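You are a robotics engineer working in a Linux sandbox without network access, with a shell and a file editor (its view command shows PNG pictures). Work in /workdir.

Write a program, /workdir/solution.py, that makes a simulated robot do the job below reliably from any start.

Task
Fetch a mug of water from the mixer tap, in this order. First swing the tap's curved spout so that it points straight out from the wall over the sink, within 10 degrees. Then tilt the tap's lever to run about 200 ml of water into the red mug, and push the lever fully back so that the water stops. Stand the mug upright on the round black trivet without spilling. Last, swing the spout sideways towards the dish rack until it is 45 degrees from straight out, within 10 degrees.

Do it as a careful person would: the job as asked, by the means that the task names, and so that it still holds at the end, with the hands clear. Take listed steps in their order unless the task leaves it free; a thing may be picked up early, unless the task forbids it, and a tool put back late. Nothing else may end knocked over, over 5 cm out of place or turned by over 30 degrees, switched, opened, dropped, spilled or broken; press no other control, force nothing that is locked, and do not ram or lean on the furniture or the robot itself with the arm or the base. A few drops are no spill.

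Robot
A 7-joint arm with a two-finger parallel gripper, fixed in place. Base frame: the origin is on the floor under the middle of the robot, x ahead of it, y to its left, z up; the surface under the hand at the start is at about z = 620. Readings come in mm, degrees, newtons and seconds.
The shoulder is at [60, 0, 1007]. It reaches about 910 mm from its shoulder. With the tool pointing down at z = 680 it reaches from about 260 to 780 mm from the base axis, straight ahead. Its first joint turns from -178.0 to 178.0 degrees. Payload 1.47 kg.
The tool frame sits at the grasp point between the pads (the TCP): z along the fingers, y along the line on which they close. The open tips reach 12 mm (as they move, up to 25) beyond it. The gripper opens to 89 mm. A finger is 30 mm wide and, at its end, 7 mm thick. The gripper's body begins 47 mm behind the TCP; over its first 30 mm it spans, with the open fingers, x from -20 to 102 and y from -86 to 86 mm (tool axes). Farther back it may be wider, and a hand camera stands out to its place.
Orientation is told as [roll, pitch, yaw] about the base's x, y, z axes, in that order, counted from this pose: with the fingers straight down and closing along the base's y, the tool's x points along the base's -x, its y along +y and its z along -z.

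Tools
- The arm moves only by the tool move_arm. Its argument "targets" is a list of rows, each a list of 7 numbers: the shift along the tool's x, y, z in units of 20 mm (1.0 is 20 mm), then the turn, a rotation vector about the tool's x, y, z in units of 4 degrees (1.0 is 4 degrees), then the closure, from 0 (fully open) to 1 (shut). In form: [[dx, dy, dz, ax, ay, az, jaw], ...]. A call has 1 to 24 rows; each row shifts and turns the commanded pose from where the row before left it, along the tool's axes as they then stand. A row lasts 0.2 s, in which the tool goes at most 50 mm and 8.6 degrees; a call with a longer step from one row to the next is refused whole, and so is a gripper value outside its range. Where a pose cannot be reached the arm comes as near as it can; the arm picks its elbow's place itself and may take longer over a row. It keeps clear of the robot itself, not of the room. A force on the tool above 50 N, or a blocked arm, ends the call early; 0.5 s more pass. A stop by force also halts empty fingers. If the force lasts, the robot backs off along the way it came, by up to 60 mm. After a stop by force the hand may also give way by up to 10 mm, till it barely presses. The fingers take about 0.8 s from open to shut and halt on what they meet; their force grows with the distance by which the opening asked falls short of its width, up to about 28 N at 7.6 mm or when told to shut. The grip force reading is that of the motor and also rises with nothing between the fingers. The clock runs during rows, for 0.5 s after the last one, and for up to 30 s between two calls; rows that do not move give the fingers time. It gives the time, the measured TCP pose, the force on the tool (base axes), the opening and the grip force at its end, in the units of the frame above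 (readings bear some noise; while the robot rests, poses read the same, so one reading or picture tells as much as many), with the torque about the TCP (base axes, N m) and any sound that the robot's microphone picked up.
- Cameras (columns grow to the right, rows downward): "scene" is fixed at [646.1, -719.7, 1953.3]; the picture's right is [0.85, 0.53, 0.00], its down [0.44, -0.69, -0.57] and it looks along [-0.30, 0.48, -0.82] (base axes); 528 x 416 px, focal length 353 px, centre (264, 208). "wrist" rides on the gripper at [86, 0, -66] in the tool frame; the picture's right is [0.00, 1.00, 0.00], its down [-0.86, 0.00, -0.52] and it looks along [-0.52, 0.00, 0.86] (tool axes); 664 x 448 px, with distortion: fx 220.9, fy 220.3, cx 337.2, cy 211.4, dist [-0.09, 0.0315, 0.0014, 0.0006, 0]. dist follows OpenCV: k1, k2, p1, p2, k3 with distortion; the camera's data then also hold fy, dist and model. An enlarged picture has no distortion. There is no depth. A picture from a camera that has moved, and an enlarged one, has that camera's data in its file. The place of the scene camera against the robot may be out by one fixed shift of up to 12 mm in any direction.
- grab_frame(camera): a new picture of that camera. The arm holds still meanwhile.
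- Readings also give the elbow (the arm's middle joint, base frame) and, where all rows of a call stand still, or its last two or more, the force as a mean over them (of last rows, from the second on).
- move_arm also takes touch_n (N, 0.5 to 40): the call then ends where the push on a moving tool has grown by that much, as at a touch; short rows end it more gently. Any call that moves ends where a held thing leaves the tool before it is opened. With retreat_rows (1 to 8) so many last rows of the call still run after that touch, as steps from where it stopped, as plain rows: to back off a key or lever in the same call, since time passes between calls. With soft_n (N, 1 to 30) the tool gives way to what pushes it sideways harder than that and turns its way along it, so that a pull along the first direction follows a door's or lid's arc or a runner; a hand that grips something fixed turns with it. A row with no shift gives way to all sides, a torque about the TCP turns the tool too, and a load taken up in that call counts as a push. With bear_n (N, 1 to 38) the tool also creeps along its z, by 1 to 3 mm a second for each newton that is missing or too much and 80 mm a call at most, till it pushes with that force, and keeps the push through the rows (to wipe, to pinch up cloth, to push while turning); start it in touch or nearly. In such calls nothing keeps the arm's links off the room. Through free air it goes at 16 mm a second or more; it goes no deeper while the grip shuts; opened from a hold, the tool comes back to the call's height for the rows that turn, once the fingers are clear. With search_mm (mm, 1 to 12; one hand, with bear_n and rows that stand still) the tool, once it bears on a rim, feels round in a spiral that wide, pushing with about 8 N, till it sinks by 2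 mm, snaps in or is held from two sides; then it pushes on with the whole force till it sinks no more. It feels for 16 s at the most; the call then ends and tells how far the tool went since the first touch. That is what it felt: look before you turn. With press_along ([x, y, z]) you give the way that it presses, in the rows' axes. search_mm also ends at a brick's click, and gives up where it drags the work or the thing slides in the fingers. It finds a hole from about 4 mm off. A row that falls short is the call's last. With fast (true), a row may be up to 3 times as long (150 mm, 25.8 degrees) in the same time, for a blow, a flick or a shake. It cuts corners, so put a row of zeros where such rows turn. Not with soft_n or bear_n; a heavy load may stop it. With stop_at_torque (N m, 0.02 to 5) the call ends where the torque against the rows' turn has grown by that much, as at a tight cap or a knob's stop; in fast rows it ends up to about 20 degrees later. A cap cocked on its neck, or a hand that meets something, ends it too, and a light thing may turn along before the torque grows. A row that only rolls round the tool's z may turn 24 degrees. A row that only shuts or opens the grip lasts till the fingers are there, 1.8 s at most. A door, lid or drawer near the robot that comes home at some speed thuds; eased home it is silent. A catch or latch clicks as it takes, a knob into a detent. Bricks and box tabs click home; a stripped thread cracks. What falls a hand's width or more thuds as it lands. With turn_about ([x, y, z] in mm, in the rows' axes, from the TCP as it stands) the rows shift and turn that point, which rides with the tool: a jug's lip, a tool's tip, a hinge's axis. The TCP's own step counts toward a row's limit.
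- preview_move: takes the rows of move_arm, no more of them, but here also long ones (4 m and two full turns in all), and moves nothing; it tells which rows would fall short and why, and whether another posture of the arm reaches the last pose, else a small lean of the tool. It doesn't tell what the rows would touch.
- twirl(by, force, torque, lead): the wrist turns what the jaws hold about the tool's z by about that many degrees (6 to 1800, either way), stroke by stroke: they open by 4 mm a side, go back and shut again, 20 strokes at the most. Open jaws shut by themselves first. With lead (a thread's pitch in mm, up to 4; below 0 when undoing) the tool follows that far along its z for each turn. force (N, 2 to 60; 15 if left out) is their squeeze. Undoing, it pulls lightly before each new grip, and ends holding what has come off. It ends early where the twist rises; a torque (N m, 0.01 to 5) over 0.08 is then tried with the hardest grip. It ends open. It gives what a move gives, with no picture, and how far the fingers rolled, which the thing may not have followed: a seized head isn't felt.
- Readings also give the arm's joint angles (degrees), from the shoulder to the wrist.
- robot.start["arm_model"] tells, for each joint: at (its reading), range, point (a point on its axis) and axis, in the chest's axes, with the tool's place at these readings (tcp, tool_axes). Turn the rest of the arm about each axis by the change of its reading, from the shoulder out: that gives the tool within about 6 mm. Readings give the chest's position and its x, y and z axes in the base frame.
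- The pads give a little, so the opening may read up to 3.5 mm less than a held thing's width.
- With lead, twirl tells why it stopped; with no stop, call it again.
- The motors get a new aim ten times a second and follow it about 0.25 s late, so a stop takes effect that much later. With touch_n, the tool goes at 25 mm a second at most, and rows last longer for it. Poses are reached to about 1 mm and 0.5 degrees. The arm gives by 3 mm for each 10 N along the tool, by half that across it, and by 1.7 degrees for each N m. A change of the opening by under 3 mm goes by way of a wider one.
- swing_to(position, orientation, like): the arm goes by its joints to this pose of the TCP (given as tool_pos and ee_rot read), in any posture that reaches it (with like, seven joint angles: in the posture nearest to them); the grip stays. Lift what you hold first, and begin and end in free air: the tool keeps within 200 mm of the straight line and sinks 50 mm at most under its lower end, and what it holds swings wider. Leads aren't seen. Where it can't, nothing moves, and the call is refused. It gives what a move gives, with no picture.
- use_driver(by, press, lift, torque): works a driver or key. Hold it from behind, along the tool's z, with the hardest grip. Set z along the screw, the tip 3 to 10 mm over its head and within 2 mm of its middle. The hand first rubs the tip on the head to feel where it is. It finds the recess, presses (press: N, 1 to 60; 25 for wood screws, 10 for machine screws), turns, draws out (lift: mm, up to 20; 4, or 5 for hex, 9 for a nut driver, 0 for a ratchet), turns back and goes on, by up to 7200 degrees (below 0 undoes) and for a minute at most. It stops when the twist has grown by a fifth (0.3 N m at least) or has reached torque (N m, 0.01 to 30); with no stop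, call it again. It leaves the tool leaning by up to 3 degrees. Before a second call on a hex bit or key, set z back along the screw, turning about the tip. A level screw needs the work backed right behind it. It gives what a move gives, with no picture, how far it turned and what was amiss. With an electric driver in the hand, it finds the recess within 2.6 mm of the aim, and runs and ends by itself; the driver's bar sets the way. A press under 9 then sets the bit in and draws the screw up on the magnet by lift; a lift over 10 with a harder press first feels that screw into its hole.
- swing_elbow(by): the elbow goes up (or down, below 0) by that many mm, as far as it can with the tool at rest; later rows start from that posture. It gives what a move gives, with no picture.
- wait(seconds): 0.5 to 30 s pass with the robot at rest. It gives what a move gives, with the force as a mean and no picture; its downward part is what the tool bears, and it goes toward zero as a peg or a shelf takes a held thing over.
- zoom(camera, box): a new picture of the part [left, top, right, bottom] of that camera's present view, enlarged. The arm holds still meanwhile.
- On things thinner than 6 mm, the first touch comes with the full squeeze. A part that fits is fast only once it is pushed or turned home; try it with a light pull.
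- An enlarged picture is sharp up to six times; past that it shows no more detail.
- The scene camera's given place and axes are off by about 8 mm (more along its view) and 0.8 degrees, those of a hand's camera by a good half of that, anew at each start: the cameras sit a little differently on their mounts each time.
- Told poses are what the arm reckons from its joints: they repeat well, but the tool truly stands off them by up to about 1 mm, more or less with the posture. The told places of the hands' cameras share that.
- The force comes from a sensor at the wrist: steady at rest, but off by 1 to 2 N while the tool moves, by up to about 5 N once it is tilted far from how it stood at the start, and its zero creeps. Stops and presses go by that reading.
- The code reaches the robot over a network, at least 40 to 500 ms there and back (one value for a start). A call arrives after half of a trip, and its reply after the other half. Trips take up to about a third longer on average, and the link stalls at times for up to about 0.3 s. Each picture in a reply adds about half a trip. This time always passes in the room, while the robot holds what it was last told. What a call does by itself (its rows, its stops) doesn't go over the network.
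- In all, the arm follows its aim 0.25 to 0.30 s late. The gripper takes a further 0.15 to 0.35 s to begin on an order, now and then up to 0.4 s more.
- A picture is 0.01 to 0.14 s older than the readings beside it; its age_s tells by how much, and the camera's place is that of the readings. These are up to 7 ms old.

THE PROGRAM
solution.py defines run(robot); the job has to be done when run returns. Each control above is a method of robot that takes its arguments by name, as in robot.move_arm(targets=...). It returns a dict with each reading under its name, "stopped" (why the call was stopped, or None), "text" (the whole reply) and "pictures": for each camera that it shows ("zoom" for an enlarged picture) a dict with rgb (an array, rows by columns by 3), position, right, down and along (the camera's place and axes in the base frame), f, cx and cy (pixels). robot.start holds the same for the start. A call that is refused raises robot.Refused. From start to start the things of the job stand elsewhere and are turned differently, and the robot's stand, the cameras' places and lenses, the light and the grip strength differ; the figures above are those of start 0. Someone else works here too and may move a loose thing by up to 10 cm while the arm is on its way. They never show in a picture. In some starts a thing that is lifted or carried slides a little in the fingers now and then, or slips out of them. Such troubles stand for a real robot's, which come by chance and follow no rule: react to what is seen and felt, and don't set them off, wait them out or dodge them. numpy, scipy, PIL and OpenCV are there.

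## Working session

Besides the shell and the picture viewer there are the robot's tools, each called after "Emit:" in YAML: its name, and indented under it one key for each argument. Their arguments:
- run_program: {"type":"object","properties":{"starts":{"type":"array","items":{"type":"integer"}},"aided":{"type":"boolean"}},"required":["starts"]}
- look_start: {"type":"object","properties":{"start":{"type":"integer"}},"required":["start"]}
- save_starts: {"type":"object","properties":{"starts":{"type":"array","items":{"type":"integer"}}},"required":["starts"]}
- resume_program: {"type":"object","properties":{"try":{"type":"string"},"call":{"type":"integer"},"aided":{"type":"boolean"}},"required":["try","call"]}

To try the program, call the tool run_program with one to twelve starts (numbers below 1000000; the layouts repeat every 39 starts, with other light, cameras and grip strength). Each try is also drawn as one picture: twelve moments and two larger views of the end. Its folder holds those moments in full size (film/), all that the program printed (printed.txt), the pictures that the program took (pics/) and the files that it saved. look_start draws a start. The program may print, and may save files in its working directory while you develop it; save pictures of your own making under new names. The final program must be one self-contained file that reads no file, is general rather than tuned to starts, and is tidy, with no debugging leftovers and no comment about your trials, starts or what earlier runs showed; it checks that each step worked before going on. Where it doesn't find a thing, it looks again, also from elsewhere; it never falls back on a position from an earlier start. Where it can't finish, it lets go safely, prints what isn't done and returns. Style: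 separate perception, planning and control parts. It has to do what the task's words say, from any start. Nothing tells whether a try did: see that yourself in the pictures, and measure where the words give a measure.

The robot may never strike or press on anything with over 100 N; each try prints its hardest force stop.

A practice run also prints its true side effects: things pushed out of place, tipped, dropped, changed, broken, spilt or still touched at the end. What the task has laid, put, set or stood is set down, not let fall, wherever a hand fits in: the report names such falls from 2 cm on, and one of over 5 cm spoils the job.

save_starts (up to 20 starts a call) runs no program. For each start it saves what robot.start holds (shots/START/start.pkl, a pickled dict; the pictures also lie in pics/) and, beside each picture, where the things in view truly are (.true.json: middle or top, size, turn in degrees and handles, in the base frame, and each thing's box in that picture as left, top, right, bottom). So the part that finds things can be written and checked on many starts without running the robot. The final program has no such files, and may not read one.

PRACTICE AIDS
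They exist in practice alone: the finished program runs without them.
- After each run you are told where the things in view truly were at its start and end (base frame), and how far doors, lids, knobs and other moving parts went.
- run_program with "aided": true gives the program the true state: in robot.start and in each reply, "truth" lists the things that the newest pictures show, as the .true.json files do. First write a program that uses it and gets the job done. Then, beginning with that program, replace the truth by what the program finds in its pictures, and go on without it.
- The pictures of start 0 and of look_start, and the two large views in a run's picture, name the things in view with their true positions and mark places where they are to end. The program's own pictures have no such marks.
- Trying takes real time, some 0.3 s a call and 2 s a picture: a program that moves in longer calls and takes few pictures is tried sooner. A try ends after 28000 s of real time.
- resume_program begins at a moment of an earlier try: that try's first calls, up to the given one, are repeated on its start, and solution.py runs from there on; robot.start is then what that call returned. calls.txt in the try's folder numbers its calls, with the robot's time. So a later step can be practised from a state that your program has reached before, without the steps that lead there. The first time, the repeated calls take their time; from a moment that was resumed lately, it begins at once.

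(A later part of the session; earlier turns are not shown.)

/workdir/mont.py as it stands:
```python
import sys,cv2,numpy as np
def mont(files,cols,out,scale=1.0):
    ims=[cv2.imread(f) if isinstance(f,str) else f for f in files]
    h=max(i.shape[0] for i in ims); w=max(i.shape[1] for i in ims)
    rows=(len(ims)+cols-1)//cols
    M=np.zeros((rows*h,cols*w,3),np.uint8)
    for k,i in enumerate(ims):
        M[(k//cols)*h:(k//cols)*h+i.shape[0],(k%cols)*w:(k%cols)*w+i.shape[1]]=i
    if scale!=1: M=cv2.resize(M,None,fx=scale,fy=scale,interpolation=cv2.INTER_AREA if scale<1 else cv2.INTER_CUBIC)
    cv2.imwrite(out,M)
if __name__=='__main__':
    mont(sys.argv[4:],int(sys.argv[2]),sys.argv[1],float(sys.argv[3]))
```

View /workdir/view/a.png

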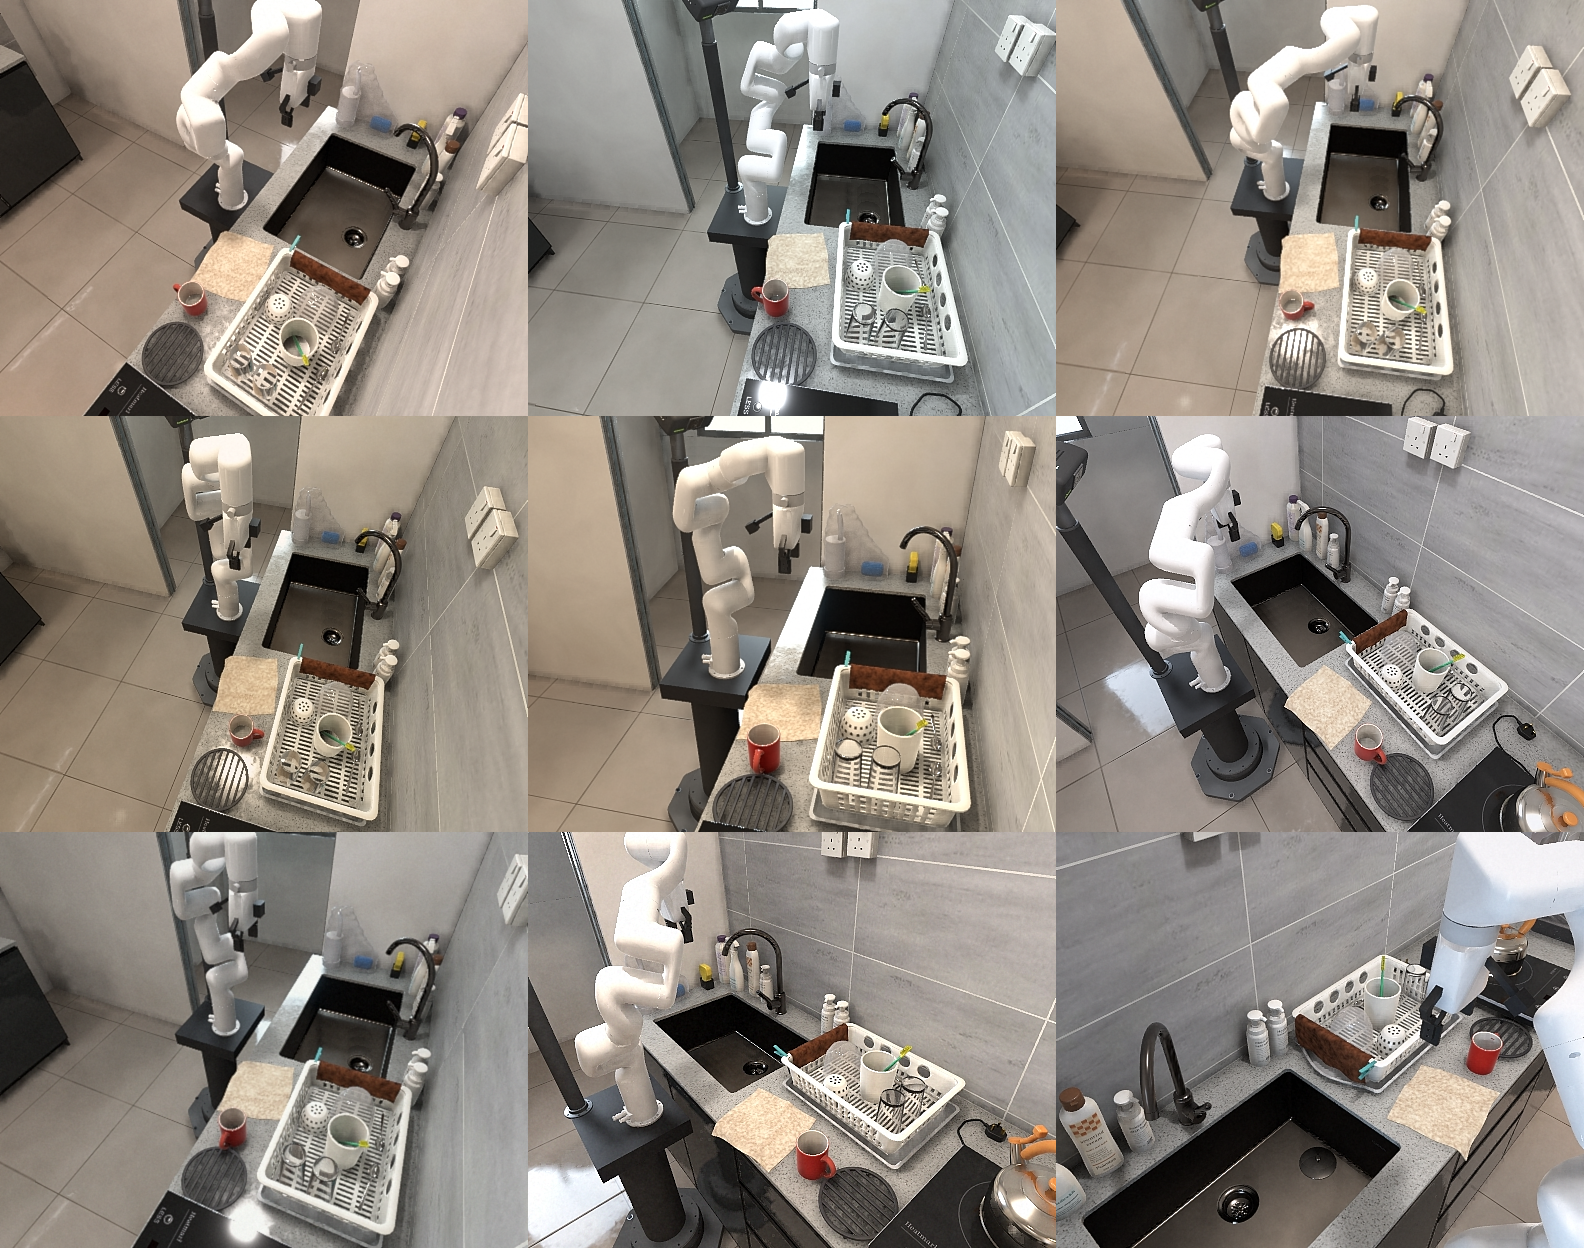

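View /workdir/view/b.png

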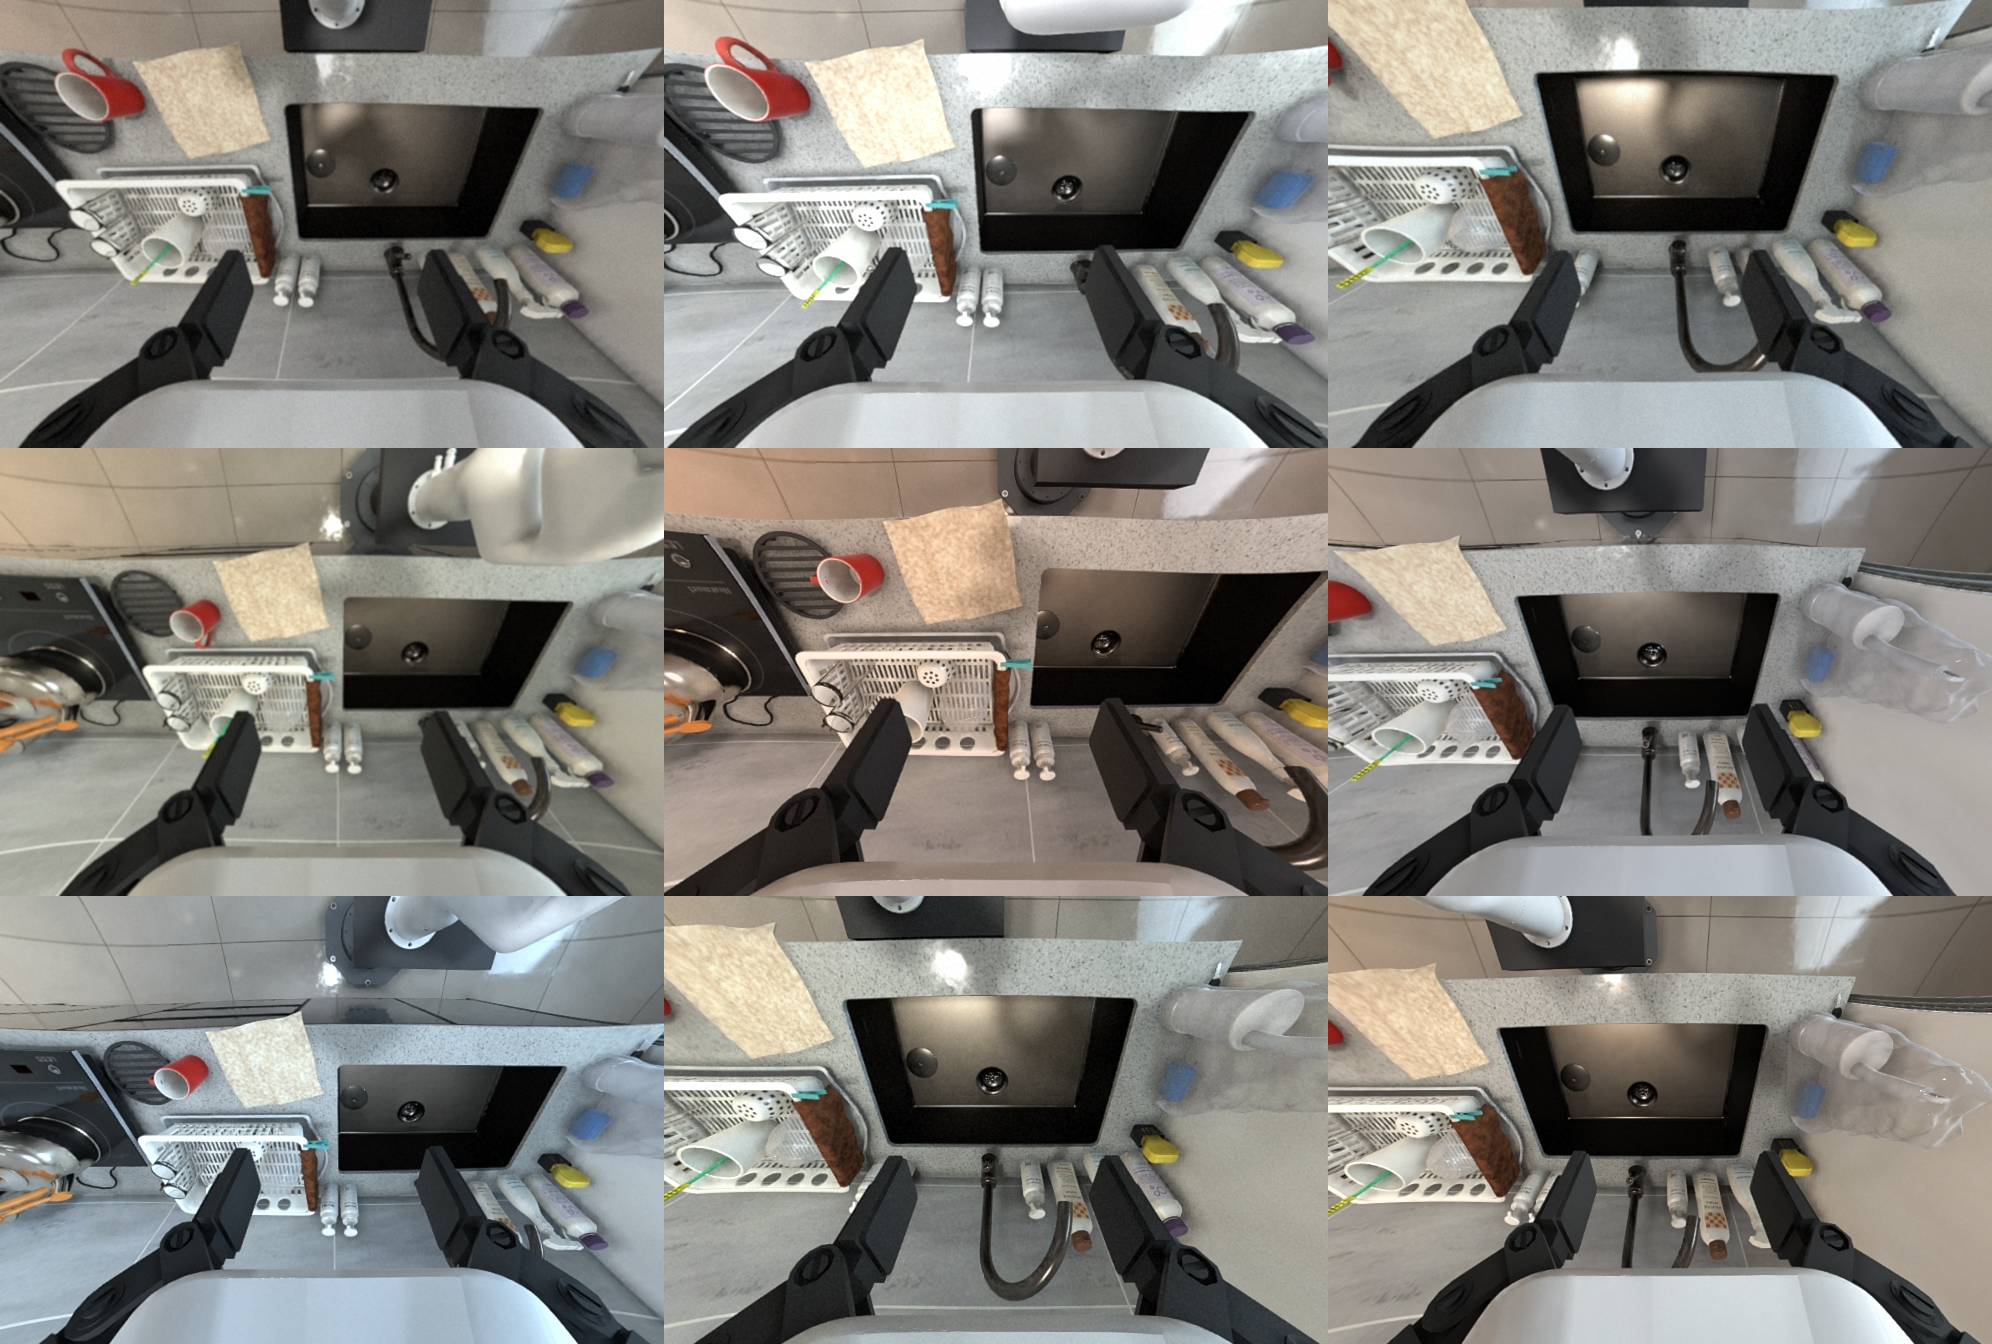

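```bash
cd /workdir && mkdir -p dev && cat > dev/kin.py <<'E'
import numpy as np, pickle
from scipy.spatial.transform import Rotation as Rot
from scipy.optimize import least_squares
S=pickle.load(open('/workdir/shots/0/start.pkl','rb'))
M=S['arm_model']; CH=np.array([0,0,1007.])
AT=np.array(M['at']); PT=np.array(M['point'])+CH; AX=np.array(M['axis']); AX/=np.linalg.norm(AX,axis=1)[:,None]
RNG=np.array(M['range']); TCP=np.array(M['tcp'])+CH; TA=np.array(M['tool_axes']).T
R0=np.diag([-1.,1,-1])
def fk(q):
    R=np.eye(3); t=np.zeros(3); pts=[]; axs=[]
    for i in range(7):
        pts.append(R@PT[i]+t); axs.append(R@AX[i])
        Ri=Rot.from_rotvec(AX[i]*np.radians(q[i]-AT[i])).as_matrix()
        t=t+R@(PT[i]-Ri@PT[i]); R=R@Ri
    return R@TCP+t, R@TA, np.array(pts), np.array(axs)
def ik(p,R,q0,w=(0.01,0.01,0.05,0.01,0.01,0.01,0.01)):
    q0=np.array(q0,float)
    def f(q):
        a,b,_,_=fk(q)
        return np.r_[a-p,300*Rot.from_matrix(b@R.T).as_rotvec(),np.array(w)*(q-q0)]
    r=least_squares(f,np.clip(q0,RNG[:,0]+1,RNG[:,1]-1),bounds=(RNG[:,0],RNG[:,1]))
    return r.x, np.linalg.norm(r.fun[:6])
def rpy(R): return Rot.from_matrix(R@R0).as_euler('xyz',degrees=True)
def from_rpy(e): return Rot.from_euler('xyz',e,degrees=True).as_matrix()@R0
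def frame(z,x):
    z=np.array(z,float); z/=np.linalg.norm(z); x=np.array(x,float); x-=z*(x@z); x/=np.linalg.norm(x)
    return np.c_[x,np.cross(z,x),z]
def hd(a): return np.array([np.cos(np.radians(a)),np.sin(np.radians(a)),0])
def down(a): return frame([0,0,-1],hd(a))
def fwd(a,dip): return frame(hd(a)*np.cos(np.radians(dip))+np.array([0,0,-np.sin(np.radians(dip))]),hd(a)*np.sin(np.radians(dip))+np.array([0,0,np.cos(np.radians(dip))]))
if __name__=='__main__':
    np.set_printoptions(precision=1,suppress=True,linewidth=150)
    print(fk(np.zeros(7)))
    q0=[0,-15,0,80,0,95,0]
    def t(n,p,R,q=q0):
        q,e=ik(np.array(p,float),R,q); _,_,P,_=fk(q); print(n,q,round(e,1),'elbow',P[3],'wrist',P[4])
    t('home',[350,0,1270],down(0))
    for d in (60,45,30,20): t('look%d'%d,[400,0,1200],fwd(15,d))
    for piv in ([726,176],[726,76],[826,126]):
      for a in (-40,0,45):
        for dip in (0,25):
            t(f'spout {piv} {a} {dip}',np.r_[piv,1156]-192*hd(a),fwd(a,dip),[0,-30,0,40,0,0,0])
      for y in(90,-90,135,-135): t('sink',np.r_[piv,685]-[192,0,0],down(y))
E
python3 dev/kin.py
```

```text
(array([ -41.1,    0.1, 1889.3]), array([[-1., -0., -0.],
       [ 0., -1., -0.],
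       [-0., -0.,  1.]]), array([[  60. ,    0. , 1007. ],
       [  60. ,    0. , 1007. ],
       [  60. ,    0. , 1300. ],
       [ 112.4,    0. , 1300. ],
       [  35. ,    0. , 1642.5],
       [  35. ,    0. , 1642.5],
       [ -41.1,    0.1, 1739.5]]), array([[ 0.,  0.,  1.],
       [ 0.,  1.,  0.],
       [-0., -0.,  1.],
       [ 0.,  1.,  0.],
       [-0.,  0.,  1.],
       [ 0.,  1.,  0.],
       [-0., -0.,  1.]]))
home [ -0.  -22.   -0.   86.3   0.  115.7  -0. ] 0.0 elbow [  -1.     0.  1298.4] wrist [ 274.    -0.  1516.8]
look60 [ -4.4 -45.3  -1.4 126.7   9.7  70.5 -21.5] 0.0 elbow [-110.9   11.8 1250.4] wrist [ 214.4  -20.9 1378.3]
look45 [ -5.7 -56.2  -2.1 140.1  17.2  54.7 -27.2] 0.0 elbow [-153.4   19.3 1213.7] wrist [ 176.3  -24.  1326.7]
look30 [ -4.6 -65.5  -2.8 152.8  27.3  38.3 -35.1] 0.0 elbow [-184.2   17.  1176.4] wrist [ 152.2  -21.2 1269.5]
look20 [ -0.8 -70.3  -3.5 160.4  35.7  25.9 -42.1] 0.0 elbow [-198.2    0.5 1155.1] wrist [ 144.2  -15.8 1231.3]
spout [726, 176] -40 0 [ -89.4 -116.    48.4   96.6   53.1   63.7   44.2] 0.0 elbow [ 96.2 279.  909.8] wrist [ 355.8  417.4 1101.6]
spout [726, 176] -40 25 [ 51.4  17.4  -0.   84.9 -65.2  86.1 101.7] 0.0 elbow [ 145.7  107.5 1271. ] wrist [ 364.7  381.9 1274.3]
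spout [726, 176] 0 0 [  28.5  -26.3   -0.1  142.6 -129.2   38.   136. ] 0.0 elbow [ -12.9  -39.6 1292.9] wrist [ 287.2  123.2 1210.7]
spout [726, 176] 0 25 [ 17.5 -26.5   3.8 136.6 -69.7  19.4  79.4] 0.0 elbow [ -21.3  -22.  1292.5] wrist [ 304.4  101.2 1247.6]
spout [726, 176] 45 0 [ -14.5  -12.3   -1.4  132.6  105.5   65.  -123.9] 0.0 elbow [  49.     1.6 1304.5] wrist [ 371.1  -89.6 1198.4]
spout [726, 176] 45 25 [ -8.9 -14.5  -1.9 123.4  72.1  51.5 -94.9] 0.0 elbow [  37.3    1.8 1303.8] wrist [ 380.5  -62.4 1266.2]
sink [ 16.8  36.6   3.2 118.8  -4.7  24.7 -66.3] 0.0 elbow [ 266.8   65.7 1210.8] wrist [464.4 145.5 931.8]
sink [ 23.8  36.6  -3.1 118.8   4.5  24.6 107.2] 0.0 elbow [ 259.6   84.8 1210.9] wrist [461.3 153.5 931.8]
sink [  15.1   36.7    4.8  118.8   -6.9   24.8 -109.7] 0.0 elbow [ 268.4   60.9 1210.6] wrist [465.2 143.5 931.8]
sink [ 25.5  36.7  -4.7 118.8   6.8  24.7 150.6] 0.0 elbow [ 257.8   89.6 1210.6] wrist [460.7 155.6 931.8]
spout [726, 76] -40 0 [ -82.8 -116.    59.1  115.4   56.3   48.7   36.3] 0.0 elbow [ 70.4 278.7 902.8] wrist [ 360.9  323.5 1094.8]
spout [726, 76] -40 25 [ 41.4   2.4   1.4 104.  -67.5  76.8 102.2] 0.0 elbow [ 107.8   43.9 1297.5] wrist [ 365.   281.8 1274.9]
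spout [726, 76] 0 0 [ 21.8 -15.1   1.5 156.7  28.8 -55.  -17. ] 0.0 elbow [  35.4   -8.3 1303.5] wrist [ 287.2   98.2 1083.3]
spout [726, 76] 0 25 [ -2.5 -33.2   5.9 147.1 -41.4   1.4  45.4] 0.0 elbow [ -56.3   10.4 1280.8] wrist [ 287.8   21.8 1212. ]
spout [726, 76] 45 0 [ -29.6   -4.7   -1.6  125.3   97.    78.1 -121.4] 0.0 elbow [  83.9  -15.3 1303.3] wrist [ 369.8 -188.3 1195.6]
spout [726, 76] 45 25 [-24.5  -8.   -1.9 116.1  69.8  65.9 -99.6] 0.0 elbow [  69.5   -6.2 1304.5] wrist [ 382.9 -161.1 1271.8]
sink [  5.2  33.7   3.4 124.7  -5.1  21.7 -77.2] 0.0 elbow [ 265.1   21.9 1221.6] wrist [459.9  59.1 931.8]
sink [ 13.   33.7  -3.4 124.7   5.1  21.7  95.4] 0.0 elbow [ 261.7   43.2 1221.6] wrist [458.3  68.8 931.8]
sink [   3.3   33.8    5.1  124.7   -7.6   21.8 -120.4] 0.0 elbow [ 265.9   16.6 1221.3] wrist [460.4  56.8 931.8]
sink [ 14.9  33.8  -5.  124.7   7.6  21.8 138.6] 0.0 elbow [ 260.8   48.5 1221.4] wrist [458.1  71.2 931.8]
spout [826, 126] -40 0 [ 43.4  26.4  -1.   86.3 -92.5  82.9 112.9] 0.0 elbow [ 189.5  121.1 1246.1] wrist [ 444.8  354.3 1185.6]
spout [826, 126] -40 25 [ 40.5  24.8  -1.   75.4 -66.1  76.2  95. ] 0.0 elbow [ 190.5  110.  1250.9] wrist [ 461.   333.3 1266.3]
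spout [826, 126] 0 0 [  16.2  -10.6   -0.8  126.8 -148.    30.2  151.5] 0.0 elbow [  58.1   -1.3 1304.7] wrist [ 387.2   89.7 1222.9]
spout [826, 126] 0 25 [  7.  -10.    1.5 122.8 -72.    8.   75.7] 0.0 elbow [  60.5    1.5 1304.7] wrist [ 402.4   52.3 1243.3]
spout [826, 126] 45 0 [ -18.5    8.3   -0.1  110.   103.2   67.  -121. ] 0.0 elbow [ 149.2  -30.  1289.4] wrist [ 469.7 -138.2 1195.2]
spout [826, 126] 45 25 [-15.    6.4   0.  100.7  71.   56.1 -94.5] 0.0 elbow [ 142.   -22.  1292.3] wrist [ 480.2 -112.5 1265.6]
sink [ 10.   47.4   2.7  97.5  -3.4  35.2 -75.5] 0.0 elbow [ 306.9   45.9 1166.9] wrist [560.4 106.9 931.8]
sink [ 14.7  47.4  -2.6  97.5   3.3  35.2 100.3] 0.0 elbow [ 303.4   61.5 1166.9] wrist [559.2 112.4 931.8]
sink [   8.8   47.4    4.    97.5   -5.    35.3 -119.4] 0.0 elbow [ 307.7   42.  1166.7] wrist [560.8 105.6 931.8]
sink [ 15.9  47.4  -3.9  97.5   4.9  35.3 144.2] 0.0 elbow [ 302.5   65.4 1166.8] wrist [558.9 113.8 931.8]
```

```bash
cd /workdir && cat > solution.py <<'E'
import numpy as np, pickle
from scipy.spatial.transform import Rotation as Rot
R0=np.diag([-1.,1,-1])
def rpy(R): return Rot.from_matrix(R@R0).as_euler('xyz',degrees=True)
def from_rpy(e): return Rot.from_euler('xyz',e,degrees=True).as_matrix()@R0
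def frame(z,x):
    z=np.array(z,float); z/=np.linalg.norm(z); x=np.array(x,float); x-=z*(x@z); x/=np.linalg.norm(x)
    return np.c_[x,np.cross(z,x),z]
def hd(a): return np.array([np.cos(np.radians(a)),np.sin(np.radians(a)),0])
def down(a): return frame([0,0,-1],hd(a))
def fwd(a,dip): return frame(hd(a)*np.cos(np.radians(dip))+np.array([0,0,-np.sin(np.radians(dip))]),hd(a)*np.sin(np.radians(dip))+np.array([0,0,np.cos(np.radians(dip))]))
def run(robot):
    log=[]
    def rec(n,r):
        log.append((n,r)); print('##',n,'\n',r['text'],list(r.keys()),list(r.get('pictures',{}).keys())); return r
    def go(p,R,like):
        try: rec('swing',robot.swing_to(position=list(map(float,p)),orientation=list(map(float,rpy(R))),like=like))
        except robot.Refused as e: print('refused',e)
    q0=[0,-15,0,80,0,95,0]
    go([400,0,1250],fwd(15,60),q0)
    rec('pic',robot.grab_frame(camera='wrist'))
    rec('mv',robot.move_arm(targets=[[0,0,0.5,0,0,0,0]]))
    rec('pv',robot.preview_move(targets=[[0,0,0.5,0,0,0,0],[0,0,40,0,0,0,0]]))
    go([520,-40,1150],fwd(70,30),[-20,0,0,100,60,60,-100])
    rec('pic',robot.grab_frame(camera='wrist'))
    rec('zoom',robot.zoom(camera='wrist',box=[170,0,500,224]))
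    go([560,20,1000],fwd(70,40),[-20,0,0,100,60,60,-100])
    rec('pic',robot.grab_frame(camera='wrist'))
    rec('zoom',robot.zoom(camera='wrist',box=[290,80,510,230]))
    go([450,100,950],down(90),[10,20,0,100,0,60,-80])
    rec('pic',robot.grab_frame(camera='wrist'))
    rec('zoom',robot.zoom(camera='wrist',box=[330,30,500,150]))
    rec('pic',robot.grab_frame(camera='scene'))
    rec('zoom',robot.zoom(camera='scene',box=[260,90,460,250]))
    pickle.dump(log,open('log.pkl','wb'))
E
```

```text
(no output)
```

Emit:
run_program:
  starts: [0]
  aided: true

```text
start 0: the program ran to its end; ended at 14 s after 15 calls; force stops 0; side effects: none; picture: runs/003_start0/film.png
truly, at the start (base frame, mm): tap spout middle [665.0, 227.0, 1127.0], turned to -40.0 degrees (shut 0.0, open 60.0); mug middle [235.0, -477.0, 893.0], turned -179.0 degrees; trivet top [290.0, -630.0, 864.0], turned -90.0 degrees; peg jaw middle [440.0, -175.0, 965.0], turned to -1.8 degrees (shut -12.0, open 22.0); clothes peg middle [440.0, -176.0, 950.0], turned -90.0 degrees
truly, at the end (base frame, mm): tap spout middle [665.0, 227.0, 1127.0], turned to -40.0 degrees (shut 0.0, open 60.0); mug middle [235.0, -477.0, 893.0], turned -179.0 degrees; trivet top [290.0, -630.0, 864.0], turned -90.0 degrees; tap lever middle [664.0, 176.0, 916.0], turned to 0.0 degrees (shut 0.0, open 30.0); clothes peg middle [440.0, -176.0, 950.0], turned -90.0 degrees; peg jaw middle [440.0, -175.0, 965.0], turned to -1.8 degrees (shut -12.0, open 22.0); brown cloth middle [580.0, -202.0, 926.0], its own corners [[454.0, -223.0, 900.0], [704.0, -226.0, 902.0], [703.0, -194.0, 871.0], [457.0, -197.0, 876.0]], 26% lying open; hand soap middle [751.0, -86.0, 914.0], turned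 -98.0 degrees; dish soap middle [745.0, 297.0, 914.0], turned -90.0 degrees; hand soap pump middle [749.0, -87.0, 1008.0], slid to -0.0 (shut 0.0, open 12.0); dish soap pump middle [743.0, 296.0, 1008.0], slid to -0.0 (shut 0.0, open 12.0); sink plug middle [500.0, -58.0, 633.0], turned -90.0 degrees; basket strainer middle [572.0, 178.0, 595.0], turned -90.0 degrees; bottle wash middle [746.0, -153.0, 914.0], turned -85.0 degrees; bottle wash pump middle [744.0, -153.0, 1008.0], slid to -0.0 (shut 0.0, open 12.0); scouring cream middle [745.0, 387.0, 966.0], turned -98.0 degrees
truly, parts that move: tap spout turns from 0 (shut) to 60 (open) degrees: -40 at the start, -40 to -40 on the way, -40 at the end; peg jaw turns from -12 (shut) to 22 (open) degrees: -1.8 at the start, -1.8 to -1.8 on the way, -1.8 at the end; hand soap pump slides from 0 (shut) to 12 (open) mm: -0 at the start, -0 to -0 on the way, -0 at the end; bottle wash pump slides from 0 (shut) to 12 (open) mm: -0 at the start, -0 to -0 on the way, -0 at the end; tap lever turns from 0 (shut) to 30 (open) degrees: 0 at the start, 0 to 0 on the way, 0 at the end; dish soap pump slides from 0 (shut) to 12 (open) mm: -0 at the start, -0 to -0 on the way, -0 at the end
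que: [0.02, -0.06, -0.06]
gripper_width: 88.7
finger_force: 0.1
joint angles: [-5.0, -4.7, -26.0, 108.5, 56.3, 91.3, -107.5]
elbow: [80.9, -25.0, 1303.1]
chest position: [-0.2, 0.0, 1006.9]
chest axes: [[1.0, 0.0, 0.0], [0.0, 1.0, 0.0], [0.0, 0.0, 1.0]] ['stopped', 'text', 't', 'tool_pos', 'ee_rot', 'wrist_force', 'wrist_torque', 'gripper_width', 'finger_force', 'joint angles', 'elbow', 'chest position', 'chest axes', 'truth', 'pictures'] []
## pic 
 taken ['stopped', 'text', 'taken', 'truth', 'pictures'] ['wrist']
## zoom 
 1.86 times; it has an f, cx and cy of its own ['stopped', 'text', '1.86 times; it has an f, cx and cy of its own', 'truth', 'pictures'] ['zoom']
## swing 
 t: 9.6
tool_pos: [560.5, 20.0, 999.7]
ee_rot: [-0.1, 50.0, -110.0]
wrist_force: [-0.3, -0.2, -0.2]
wrist_torque: [0.04, -0.07, -0.05]
gripper_width: 88.7
finger_force: 0.1
joint angles: [1.1, 2.3, -18.3, 119.8, 56.1, 68.6, -114.3]
elbow: [122.1, -15.0, 1297.9]
chest position: [-0.2, 0.0, 1006.9]
chest axes: [[1.0, 0.0, 0.0], [0.0, 1.0, 0.0], [0.0, 0.0, 1.0]] ['stopped', 'text', 't', 'tool_pos', 'ee_rot', 'wrist_force', 'wrist_torque', 'gripper_width', 'finger_force', 'joint angles', 'elbow', 'chest position', 'chest axes', 'truth', 'pictures'] []
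## pic 
 taken ['stopped', 'text', 'taken', 'truth', 'pictures'] ['wrist']
## zoom 
 2.79 times; it has an f, cx and cy of its own ['stopped', 'text', '2.79 times; it has an f, cx and cy of its own', 'truth', 'pictures'] ['zoom']
## swing 
 t: 12.3
tool_pos: [449.9, 100.2, 949.7]
ee_rot: [-0.1, 0.0, -89.8]
wrist_force: [-0.2, -0.4, -0.1]
wrist_torque: [0.05, -0.02, -0.01]
gripper_width: 88.7
finger_force: 0.1
joint angles: [21.1, -11.6, -6.4, 132.2, -1.4, 59.5, -74.6]
elbow: [55.0, -8.0, 1304.9]
chest position: [-0.3, 0.0, 1006.9]
chest axes: [[1.0, 0.0, 0.0001], [0.0, 1.0, 0.0], [-0.0001, 0.0, 1.0]] ['stopped', 'text', 't', 'tool_pos', 'ee_rot', 'wrist_force', 'wrist_torque', 'gripper_width', 'finger_force', 'joint angles', 'elbow', 'chest position', 'chest axes', 'truth', 'pictures'] []
## pic 
 taken ['stopped', 'text', 'taken', 'truth', 'pictures'] ['wrist']
## zoom 
 3.36 times; it has an f, cx and cy of its own ['stopped', 'text', '3.36 times; it has an f, cx and cy of its own', 'truth', 'pictures'] ['zoom']
## pic 
 taken ['stopped', 'text', 'taken', 'truth', 'pictures'] ['scene']
## zoom 
 2.60 times; it has an f, cx and cy of its own ['stopped', 'text', '2.60 times; it has an f, cx and cy of its own', 'truth', 'pictures'] ['zoom']
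```

```bash
cd /workdir && ls -R runs | head -70 && cat runs/003_start0/calls.txt | cut -c1-200 && head -50 runs/003_start0/printed.txt
```

```text
runs:
003_start0

runs/003_start0:
calls.txt
film
film.png
log.pkl
pics
printed.txt
solution.py

runs/003_start0/film:
00_0s.png
01_0s.png
02_7s.png
03_7s.png
04_7s.png
05_13s.png
06_13s.png
07_13s.png
08_13s.png
09_13s.png
10_14s.png
11_14s.png

runs/003_start0/pics:
000_scene.json
000_scene.png
000_wrist.json
000_wrist.png
002_wrist.json
002_wrist.png
007_wrist.json
007_wrist.png
008_zoom.json
008_zoom.png
010_wrist.json
010_wrist.png
011_zoom.json
011_zoom.png
013_wrist.json
013_wrist.png
015_zoom.json
015_zoom.png
016_scene.json
016_scene.png
017_zoom.json
017_zoom.png
1 3.2 s swing_to
2 3.4 s grab_frame
3 4.5 s move_arm
4 4.7 s preview_move
5 7.3 s swing_to
6 7.5 s grab_frame
7 7.8 s zoom
8 9.6 s swing_to
9 9.8 s grab_frame
10 10.1 s zoom
11 12.3 s swing_to
12 12.5 s grab_frame
13 12.8 s zoom
14 13.2 s grab_frame
15 13.5 s zoom
## swing 
 t: 3.2
tool_pos: [400.1, -0.0, 1249.7]
ee_rot: [0.0, 29.9, -165.1]
wrist_force: [0.0, 0.0, -0.4]
wrist_torque: [0.0, -0.05, 0.0]
gripper_width: 88.7
finger_force: 0.0
joint angles: [-10.6, -41.1, 1.6, 115.5, 13.0, 78.2, -23.6]
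elbow: [-90.1, 29.2, 1262.0]
chest position: [-0.2, 0.0, 1006.9]
chest axes: [[1.0, 0.0, 0.0], [0.0, 1.0, 0.0], [0.0, 0.0, 1.0]] ['stopped', 'text', 't', 'tool_pos', 'ee_rot', 'wrist_force', 'wrist_torque', 'gripper_width', 'finger_force', 'joint angles', 'elbow', 'chest position', 'chest axes', 'truth', 'pictures'] []
## pic 
 taken ['stopped', 'text', 'taken', 'truth', 'pictures'] ['wrist']
## mv 
 t: 4.5
tool_pos: [405.0, 1.6, 1241.6]
ee_rot: [0.0, 29.9, -165.0]
wrist_force: [0.0, -0.2, -0.3]
wrist_torque: [0.03, -0.05, 0.01]
gripper_width: 88.7
finger_force: 0.0
joint angles: [-10.4, -41.0, 1.9, 117.0, 13.1, 76.6, -23.7]
elbow: [-90.1, 29.2, 1262.0]
joints allow a turn about the tool's z of: [170.0, -210.0]
chest position: [-0.2, 0.0, 1006.9]
chest axes: [[1.0, 0.0, 0.0], [0.0, 1.0, 0.0], [0.0, 0.0, 1.0]] ['stopped', 'text', 't', 'tool_pos', 'ee_rot', 'wrist_force', 'wrist_torque', 'gripper_width', 'finger_force', 'joint angles', 'elbow', "joints allow a turn about the tool's z of", 'chest position', 'chest axes', 'truth', 'pictures'] []
## pv 
 every row is in reach ['stopped', 'text', 'every row is in reach', 'truth', 'pictures'] []
## swing 
 t: 7.3
tool_pos: [520.2, -40.8, 1149.7]
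ee_rot: [0.2, 59.8, -110.1]
wrist_force: [-0.2, 0.3, -0.4]
wrist_torque: [0.02, -0.06, -0.06]
gripper_width: 88.7
finger_force: 0.1
joint angles: [-5.0, -4.7, -26.0, 108.5, 56.3, 91.3, -107.5]
elbow: [80.9, -25.0, 1303.1]
chest position: [-0.2, 0.0, 1006.9]
chest axes: [[1.0, 0.0, 0.0], [0.0, 1.0, 0.0], [0.0, 0.0, 1.0]] ['stopped', 'text', 't', 'tool_pos', 'ee_rot', 'wrist_force', 'wrist_torque', 'gripper_width', 'finger_force', 'joint angles', 'elbow', 'chest position', 'chest axes', 'truth', 'pictures'] []
## pic 
 taken ['stopped', 'text', 'taken', 'truth', 'pictures'] ['wrist']
## zoom 
 1.86 times; it has an f, cx and cy of its own ['stopped', 'text', '1.86 times; it has an f, cx and cy of its own', 'truth', 'pictures'] ['zoom']
## swing 
 t: 9.6
tool_pos: [560.5, 20.0, 999.7]
ee_rot: [-0.1, 50.0, -110.0]
wrist_force: [-0.3, -0.2, -0.2]
```

```bash
cd /workdir && P=runs/003_start0/pics; python3 mont.py view/a.png 3 1 $P/002_wrist.png $P/007_wrist.png $P/008_zoom.png $P/010_wrist.png $P/011_zoom.png $P/013_wrist.png $P/015_zoom.png $P/016_scene.png $P/017_zoom.png; cat $P/011_zoom.json $P/010_wrist.json; python3 -c "
import pickle
L=pickle.load(open('runs/003_start0/log.pkl','rb'))
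th={}
for n,r in L:
    for t in r['truth'] or []: th[t['name']]=t
for t in th.values(): print(t)
"
```

```text
{"position": [562.1, 24.0, 1107.9], "right": [0.9396, -0.3424, -0.0008], "down": [-0.3243, -0.8893, -0.3226], "along": [0.1098, 0.3033, -0.9465], "f": 616.8, "cx": 143.4, "cy": 392.9, "age_s": 0.044}{"position": [562.1, 24.0, 1107.8], "right": [0.9397, -0.342, -0.0009], "down": [-0.324, -0.8894, -0.3226], "along": [0.1096, 0.3034, -0.9465], "f": 220.9, "cx": 337.2, "cy": 211.4, "fy": 220.3, "dist": [-0.09, 0.0315, 0.0014, 0.0006, 0], "model": "radial", "age_s": 0.024}{'name': 'tap spout', 'centre': [665.0, 227.0, 1127.0], 'handles': [[579.0, 299.0, 1156.0]], 'moves': 'turns', 'axis': [0.0, 0.0, 1.0], 'pivot': [726.0, 176.0, 946.0], 'now': -40.0, 'shut_open': [0.0, 60.0]}
{'name': 'mug', 'centre': [235.0, -477.0, 893.0], 'size': [116.0, 78.0, 95.0], 'yaw': -179.0, 'tilt': 0, 'foot_top_z': [846.0, 941.0], 'handles': [[181.0, -479.0, 901.0]]}
{'name': 'trivet', 'top': [290.0, -630.0, 864.0], 'size': [122.0, 122.0], 'yaw': -90.0}
{'name': 'peg jaw', 'centre': [440.0, -175.0, 965.0], 'moves': 'turns', 'axis': [-1.0, 0.0, 0.0], 'pivot': [440.0, -181.0, 958.0], 'now': -1.8, 'shut_open': [-12.0, 22.0]}
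{'name': 'clothes peg', 'centre': [440.0, -176.0, 950.0], 'size': [62.0, 9.0, 10.0], 'yaw': -90.0, 'tilt': 1, 'foot_top_z': [945.0, 955.0]}
{'name': 'brown cloth', 'centre': [580.0, -202.0, 926.0], 'corners': [[704.0, -226.0, 902.0], [710.0, -190.0, 950.0], [454.0, -187.0, 926.0], [454.0, -223.0, 900.0]], 'top_z': 965.0, 'own_corners': [[454.0, -223.0, 900.0], [704.0, -226.0, 902.0], [703.0, -194.0, 871.0], [457.0, -197.0, 876.0]], 'lies_open': 0.26}
{'name': 'hand soap pump', 'centre': [749.0, -87.0, 1008.0], 'handles': [[751.0, -86.0, 1015.0]], 'moves': 'slides', 'axis': [0.0, 0.0, -1.0], 'now': -0.0, 'shut_open': [0.0, 12.0]}
{'name': 'bottle wash pump', 'centre': [744.0, -153.0, 1008.0], 'handles': [[746.0, -153.0, 1015.0]], 'moves': 'slides', 'axis': [0.0, 0.0, -1.0], 'now': -0.0, 'shut_open': [0.0, 12.0]}
{'name': 'hand soap', 'centre': [751.0, -86.0, 914.0], 'size': [58.0, 58.0, 136.0], 'yaw': -98.0, 'tilt': 0, 'foot_top_z': [846.0, 982.0]}
{'name': 'bottle wash', 'centre': [746.0, -153.0, 914.0], 'size': [58.0, 58.0, 136.0], 'yaw': -85.0, 'tilt': 0, 'foot_top_z': [846.0, 982.0]}
{'name': 'tap lever', 'centre': [664.0, 176.0, 916.0], 'handles': [[626.0, 176.0, 967.0]], 'moves': 'turns', 'axis': [0.0, -1.0, 0.0], 'pivot': [681.0, 176.0, 898.0], 'now': 0.0, 'shut_open': [0.0, 30.0]}
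{'name': 'clear plastic tub', 'centre': [595.0, -301.0, 921.0], 'size': [132.0, 129.0, 106.0], 'yaw': -90.0, 'tilt': 180, 'foot_top_z': [867.0, 974.0]}
{'name': 'dotted bowl', 'centre': [494.0, -362.0, 901.0], 'size': [94.0, 92.0, 66.0], 'yaw': -90.0, 'tilt': 180, 'foot_top_z': [867.0, 934.0]}
{'name': 'dish soap pump', 'centre': [743.0, 296.0, 1008.0], 'handles': [[745.0, 297.0, 1015.0]], 'moves': 'slides', 'axis': [0.0, 0.0, -1.0], 'now': -0.0, 'shut_open': [0.0, 12.0]}
{'name': 'teaspoon', 'centre': [688.0, -320.0, 875.0], 'size': [140.0, 29.0, 14.0], 'yaw': -87.0, 'tilt': 0, 'foot_top_z': [867.0, 882.0], 'handles': [[687.0, -301.0, 874.0]]}
{'name': 'dish soap', 'centre': [745.0, 297.0, 914.0], 'size': [58.0, 58.0, 136.0], 'yaw': -90.0, 'tilt': 0, 'foot_top_z': [846.0, 982.0]}
{'name': 'sink plug', 'centre': [500.0, -58.0, 633.0], 'size': [108.0, 108.0, 27.0], 'yaw': -90.0, 'tilt': 0, 'foot_top_z': [620.0, 647.0], 'handles': [[500.0, -58.0, 643.0]]}
{'name': 'basket strainer', 'centre': [572.0, 178.0, 595.0], 'size': [79.0, 77.0, 31.0], 'yaw': -90.0, 'tilt': 0, 'foot_top_z': [580.0, 611.0], 'handles': [[572.0, 178.0, 606.0]]}
{'name': 'scouring cream', 'centre': [745.0, 387.0, 966.0], 'size': [76.0, 48.0, 240.0], 'yaw': -98.0, 'tilt': 0, 'foot_top_z': [846.0, 1086.0]}
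```

View /workdir/view/a.png

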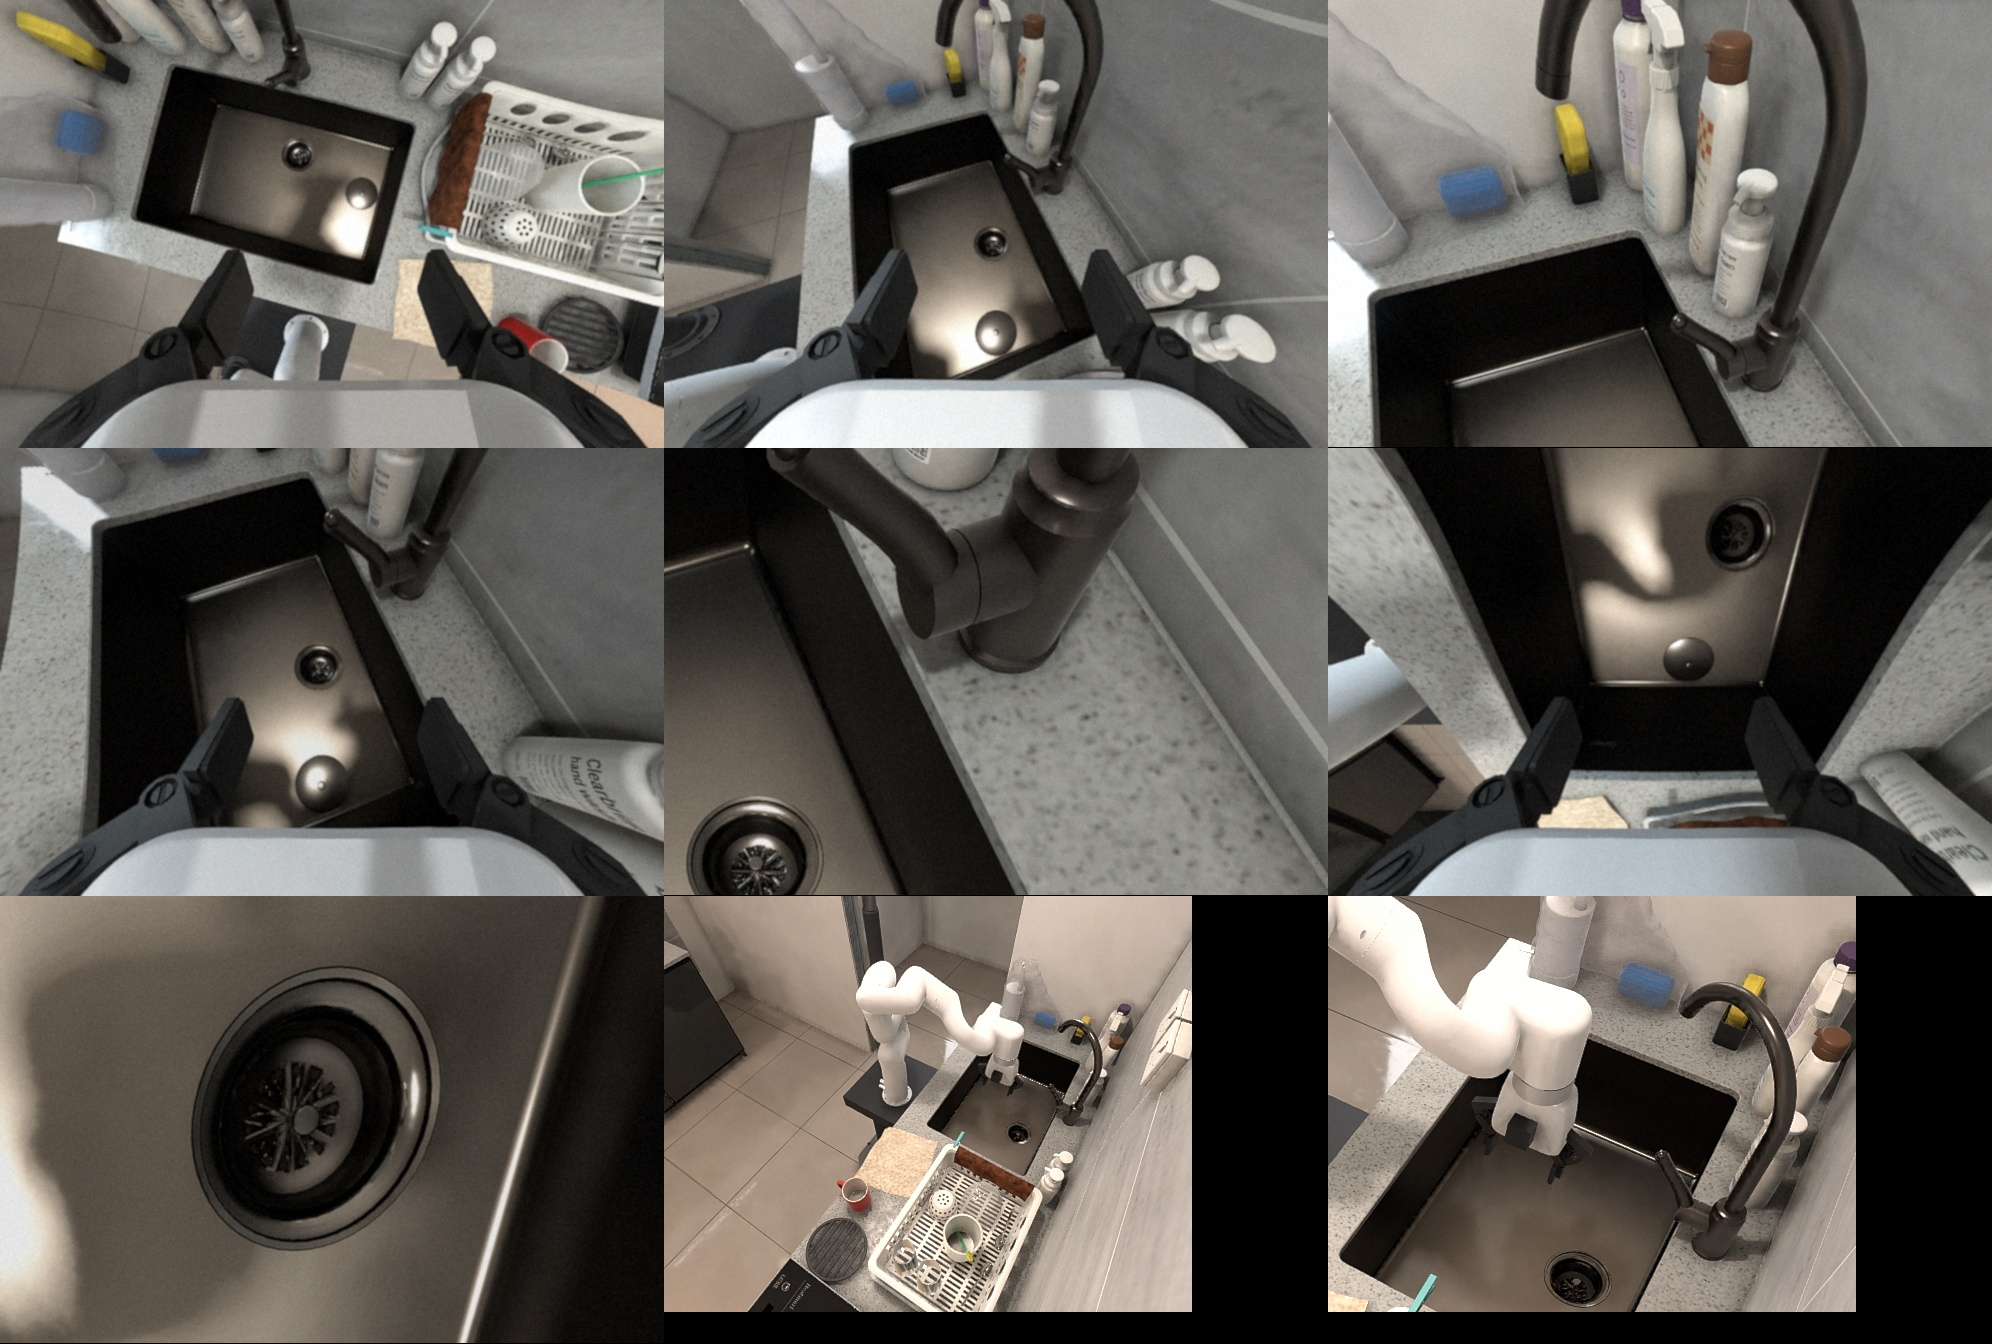

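```bash
cd /workdir && cat > dev/cam.py <<'E'
import numpy as np, cv2, json
def load(path):
    d=json.load(open(path.replace('.png','.json'))); d['rgb']=cv2.imread(path)[:,:,::-1].copy(); return d
def KD(p): return np.array([[p['f'],0,p['cx']],[0,p.get('fy',p['f']),p['cy']],[0,0,1.]]), np.array(p.get('dist',np.zeros(5)),float)
def RC(p): return np.c_[p['right'],p['down'],p['along']], np.array(p['position'],float)
def proj(p,X):
    K,D=KD(p); R,C=RC(p); Xc=(np.atleast_2d(X)-C)@R
    return cv2.projectPoints(Xc,np.zeros(3),np.zeros(3),K,D)[0][:,0]-0.5
def ray(p,uv):
    K,D=KD(p); R,C=RC(p); n=cv2.undistortPointsIter(np.array(uv,float).reshape(-1,1,2)+0.5,K,D,None,None,(3,50,1e-9))[:,0]
    d=np.c_[n,np.ones(len(n))]@R.T; return C,d/np.linalg.norm(d,axis=1)[:,None]
def onz(p,uv,z):
    C,d=ray(p,uv); return C+d*((z-C[2])/d[:,2])[:,None]
def ortho(p,o,u,v,w,h,s):
    g=np.mgrid[0:h,0:w]; X=np.array(o)+g[1].reshape(-1,1)*s*np.array(u)+g[0].reshape(-1,1)*s*np.array(v)
    m=proj(p,X).reshape(h,w,2).astype(np.float32)
    return cv2.remap(p['rgb'][:,:,::-1].copy(),m[...,0],m[...,1],cv2.INTER_CUBIC)
def grid(im,step,col=(0,255,0)):
    o=im.copy(); o[::step]=col; o[:,::step]=col; return cv2.addWeighted(im,0.75,o,0.25,0)
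E
python3 - <<'E'
import sys; sys.path+=['dev','.']
from cam import *; from mont import mont
P='runs/003_start0/pics/'
u=np.array([np.cos(np.radians(-40)),np.sin(np.radians(-40)),0])
ims=[]
for n in('008_zoom','017_zoom'):
    p=load(P+n+'.png'); ims.append(grid(ortho(p,np.array([726,176,1300])-250*u,u,[0,0,-1],600,950,0.5),100))
for n in('008_zoom','011_zoom'):
    p=load(P+n+'.png'); ims.append(grid(ortho(p,np.array([576,176,1050]),[1,0,0],[0,0,-1],600,700,1/3),75))
mont(ims,4,'view/a.png',0.8)
ims=[]
p=load(P+'002_wrist.png'); ims.append(grid(ortho(p,[800,550,846],[0,-1,0],[-1,0,0],900,700,1),50))
p=load(P+'015_zoom.png'); ims.append(grid(ortho(p,[672,278,620],[0,-1,0],[-1,0,0],800,800,.25),100))
mont(ims,2,'view/b.png')
E
```

```text
(no output)
```

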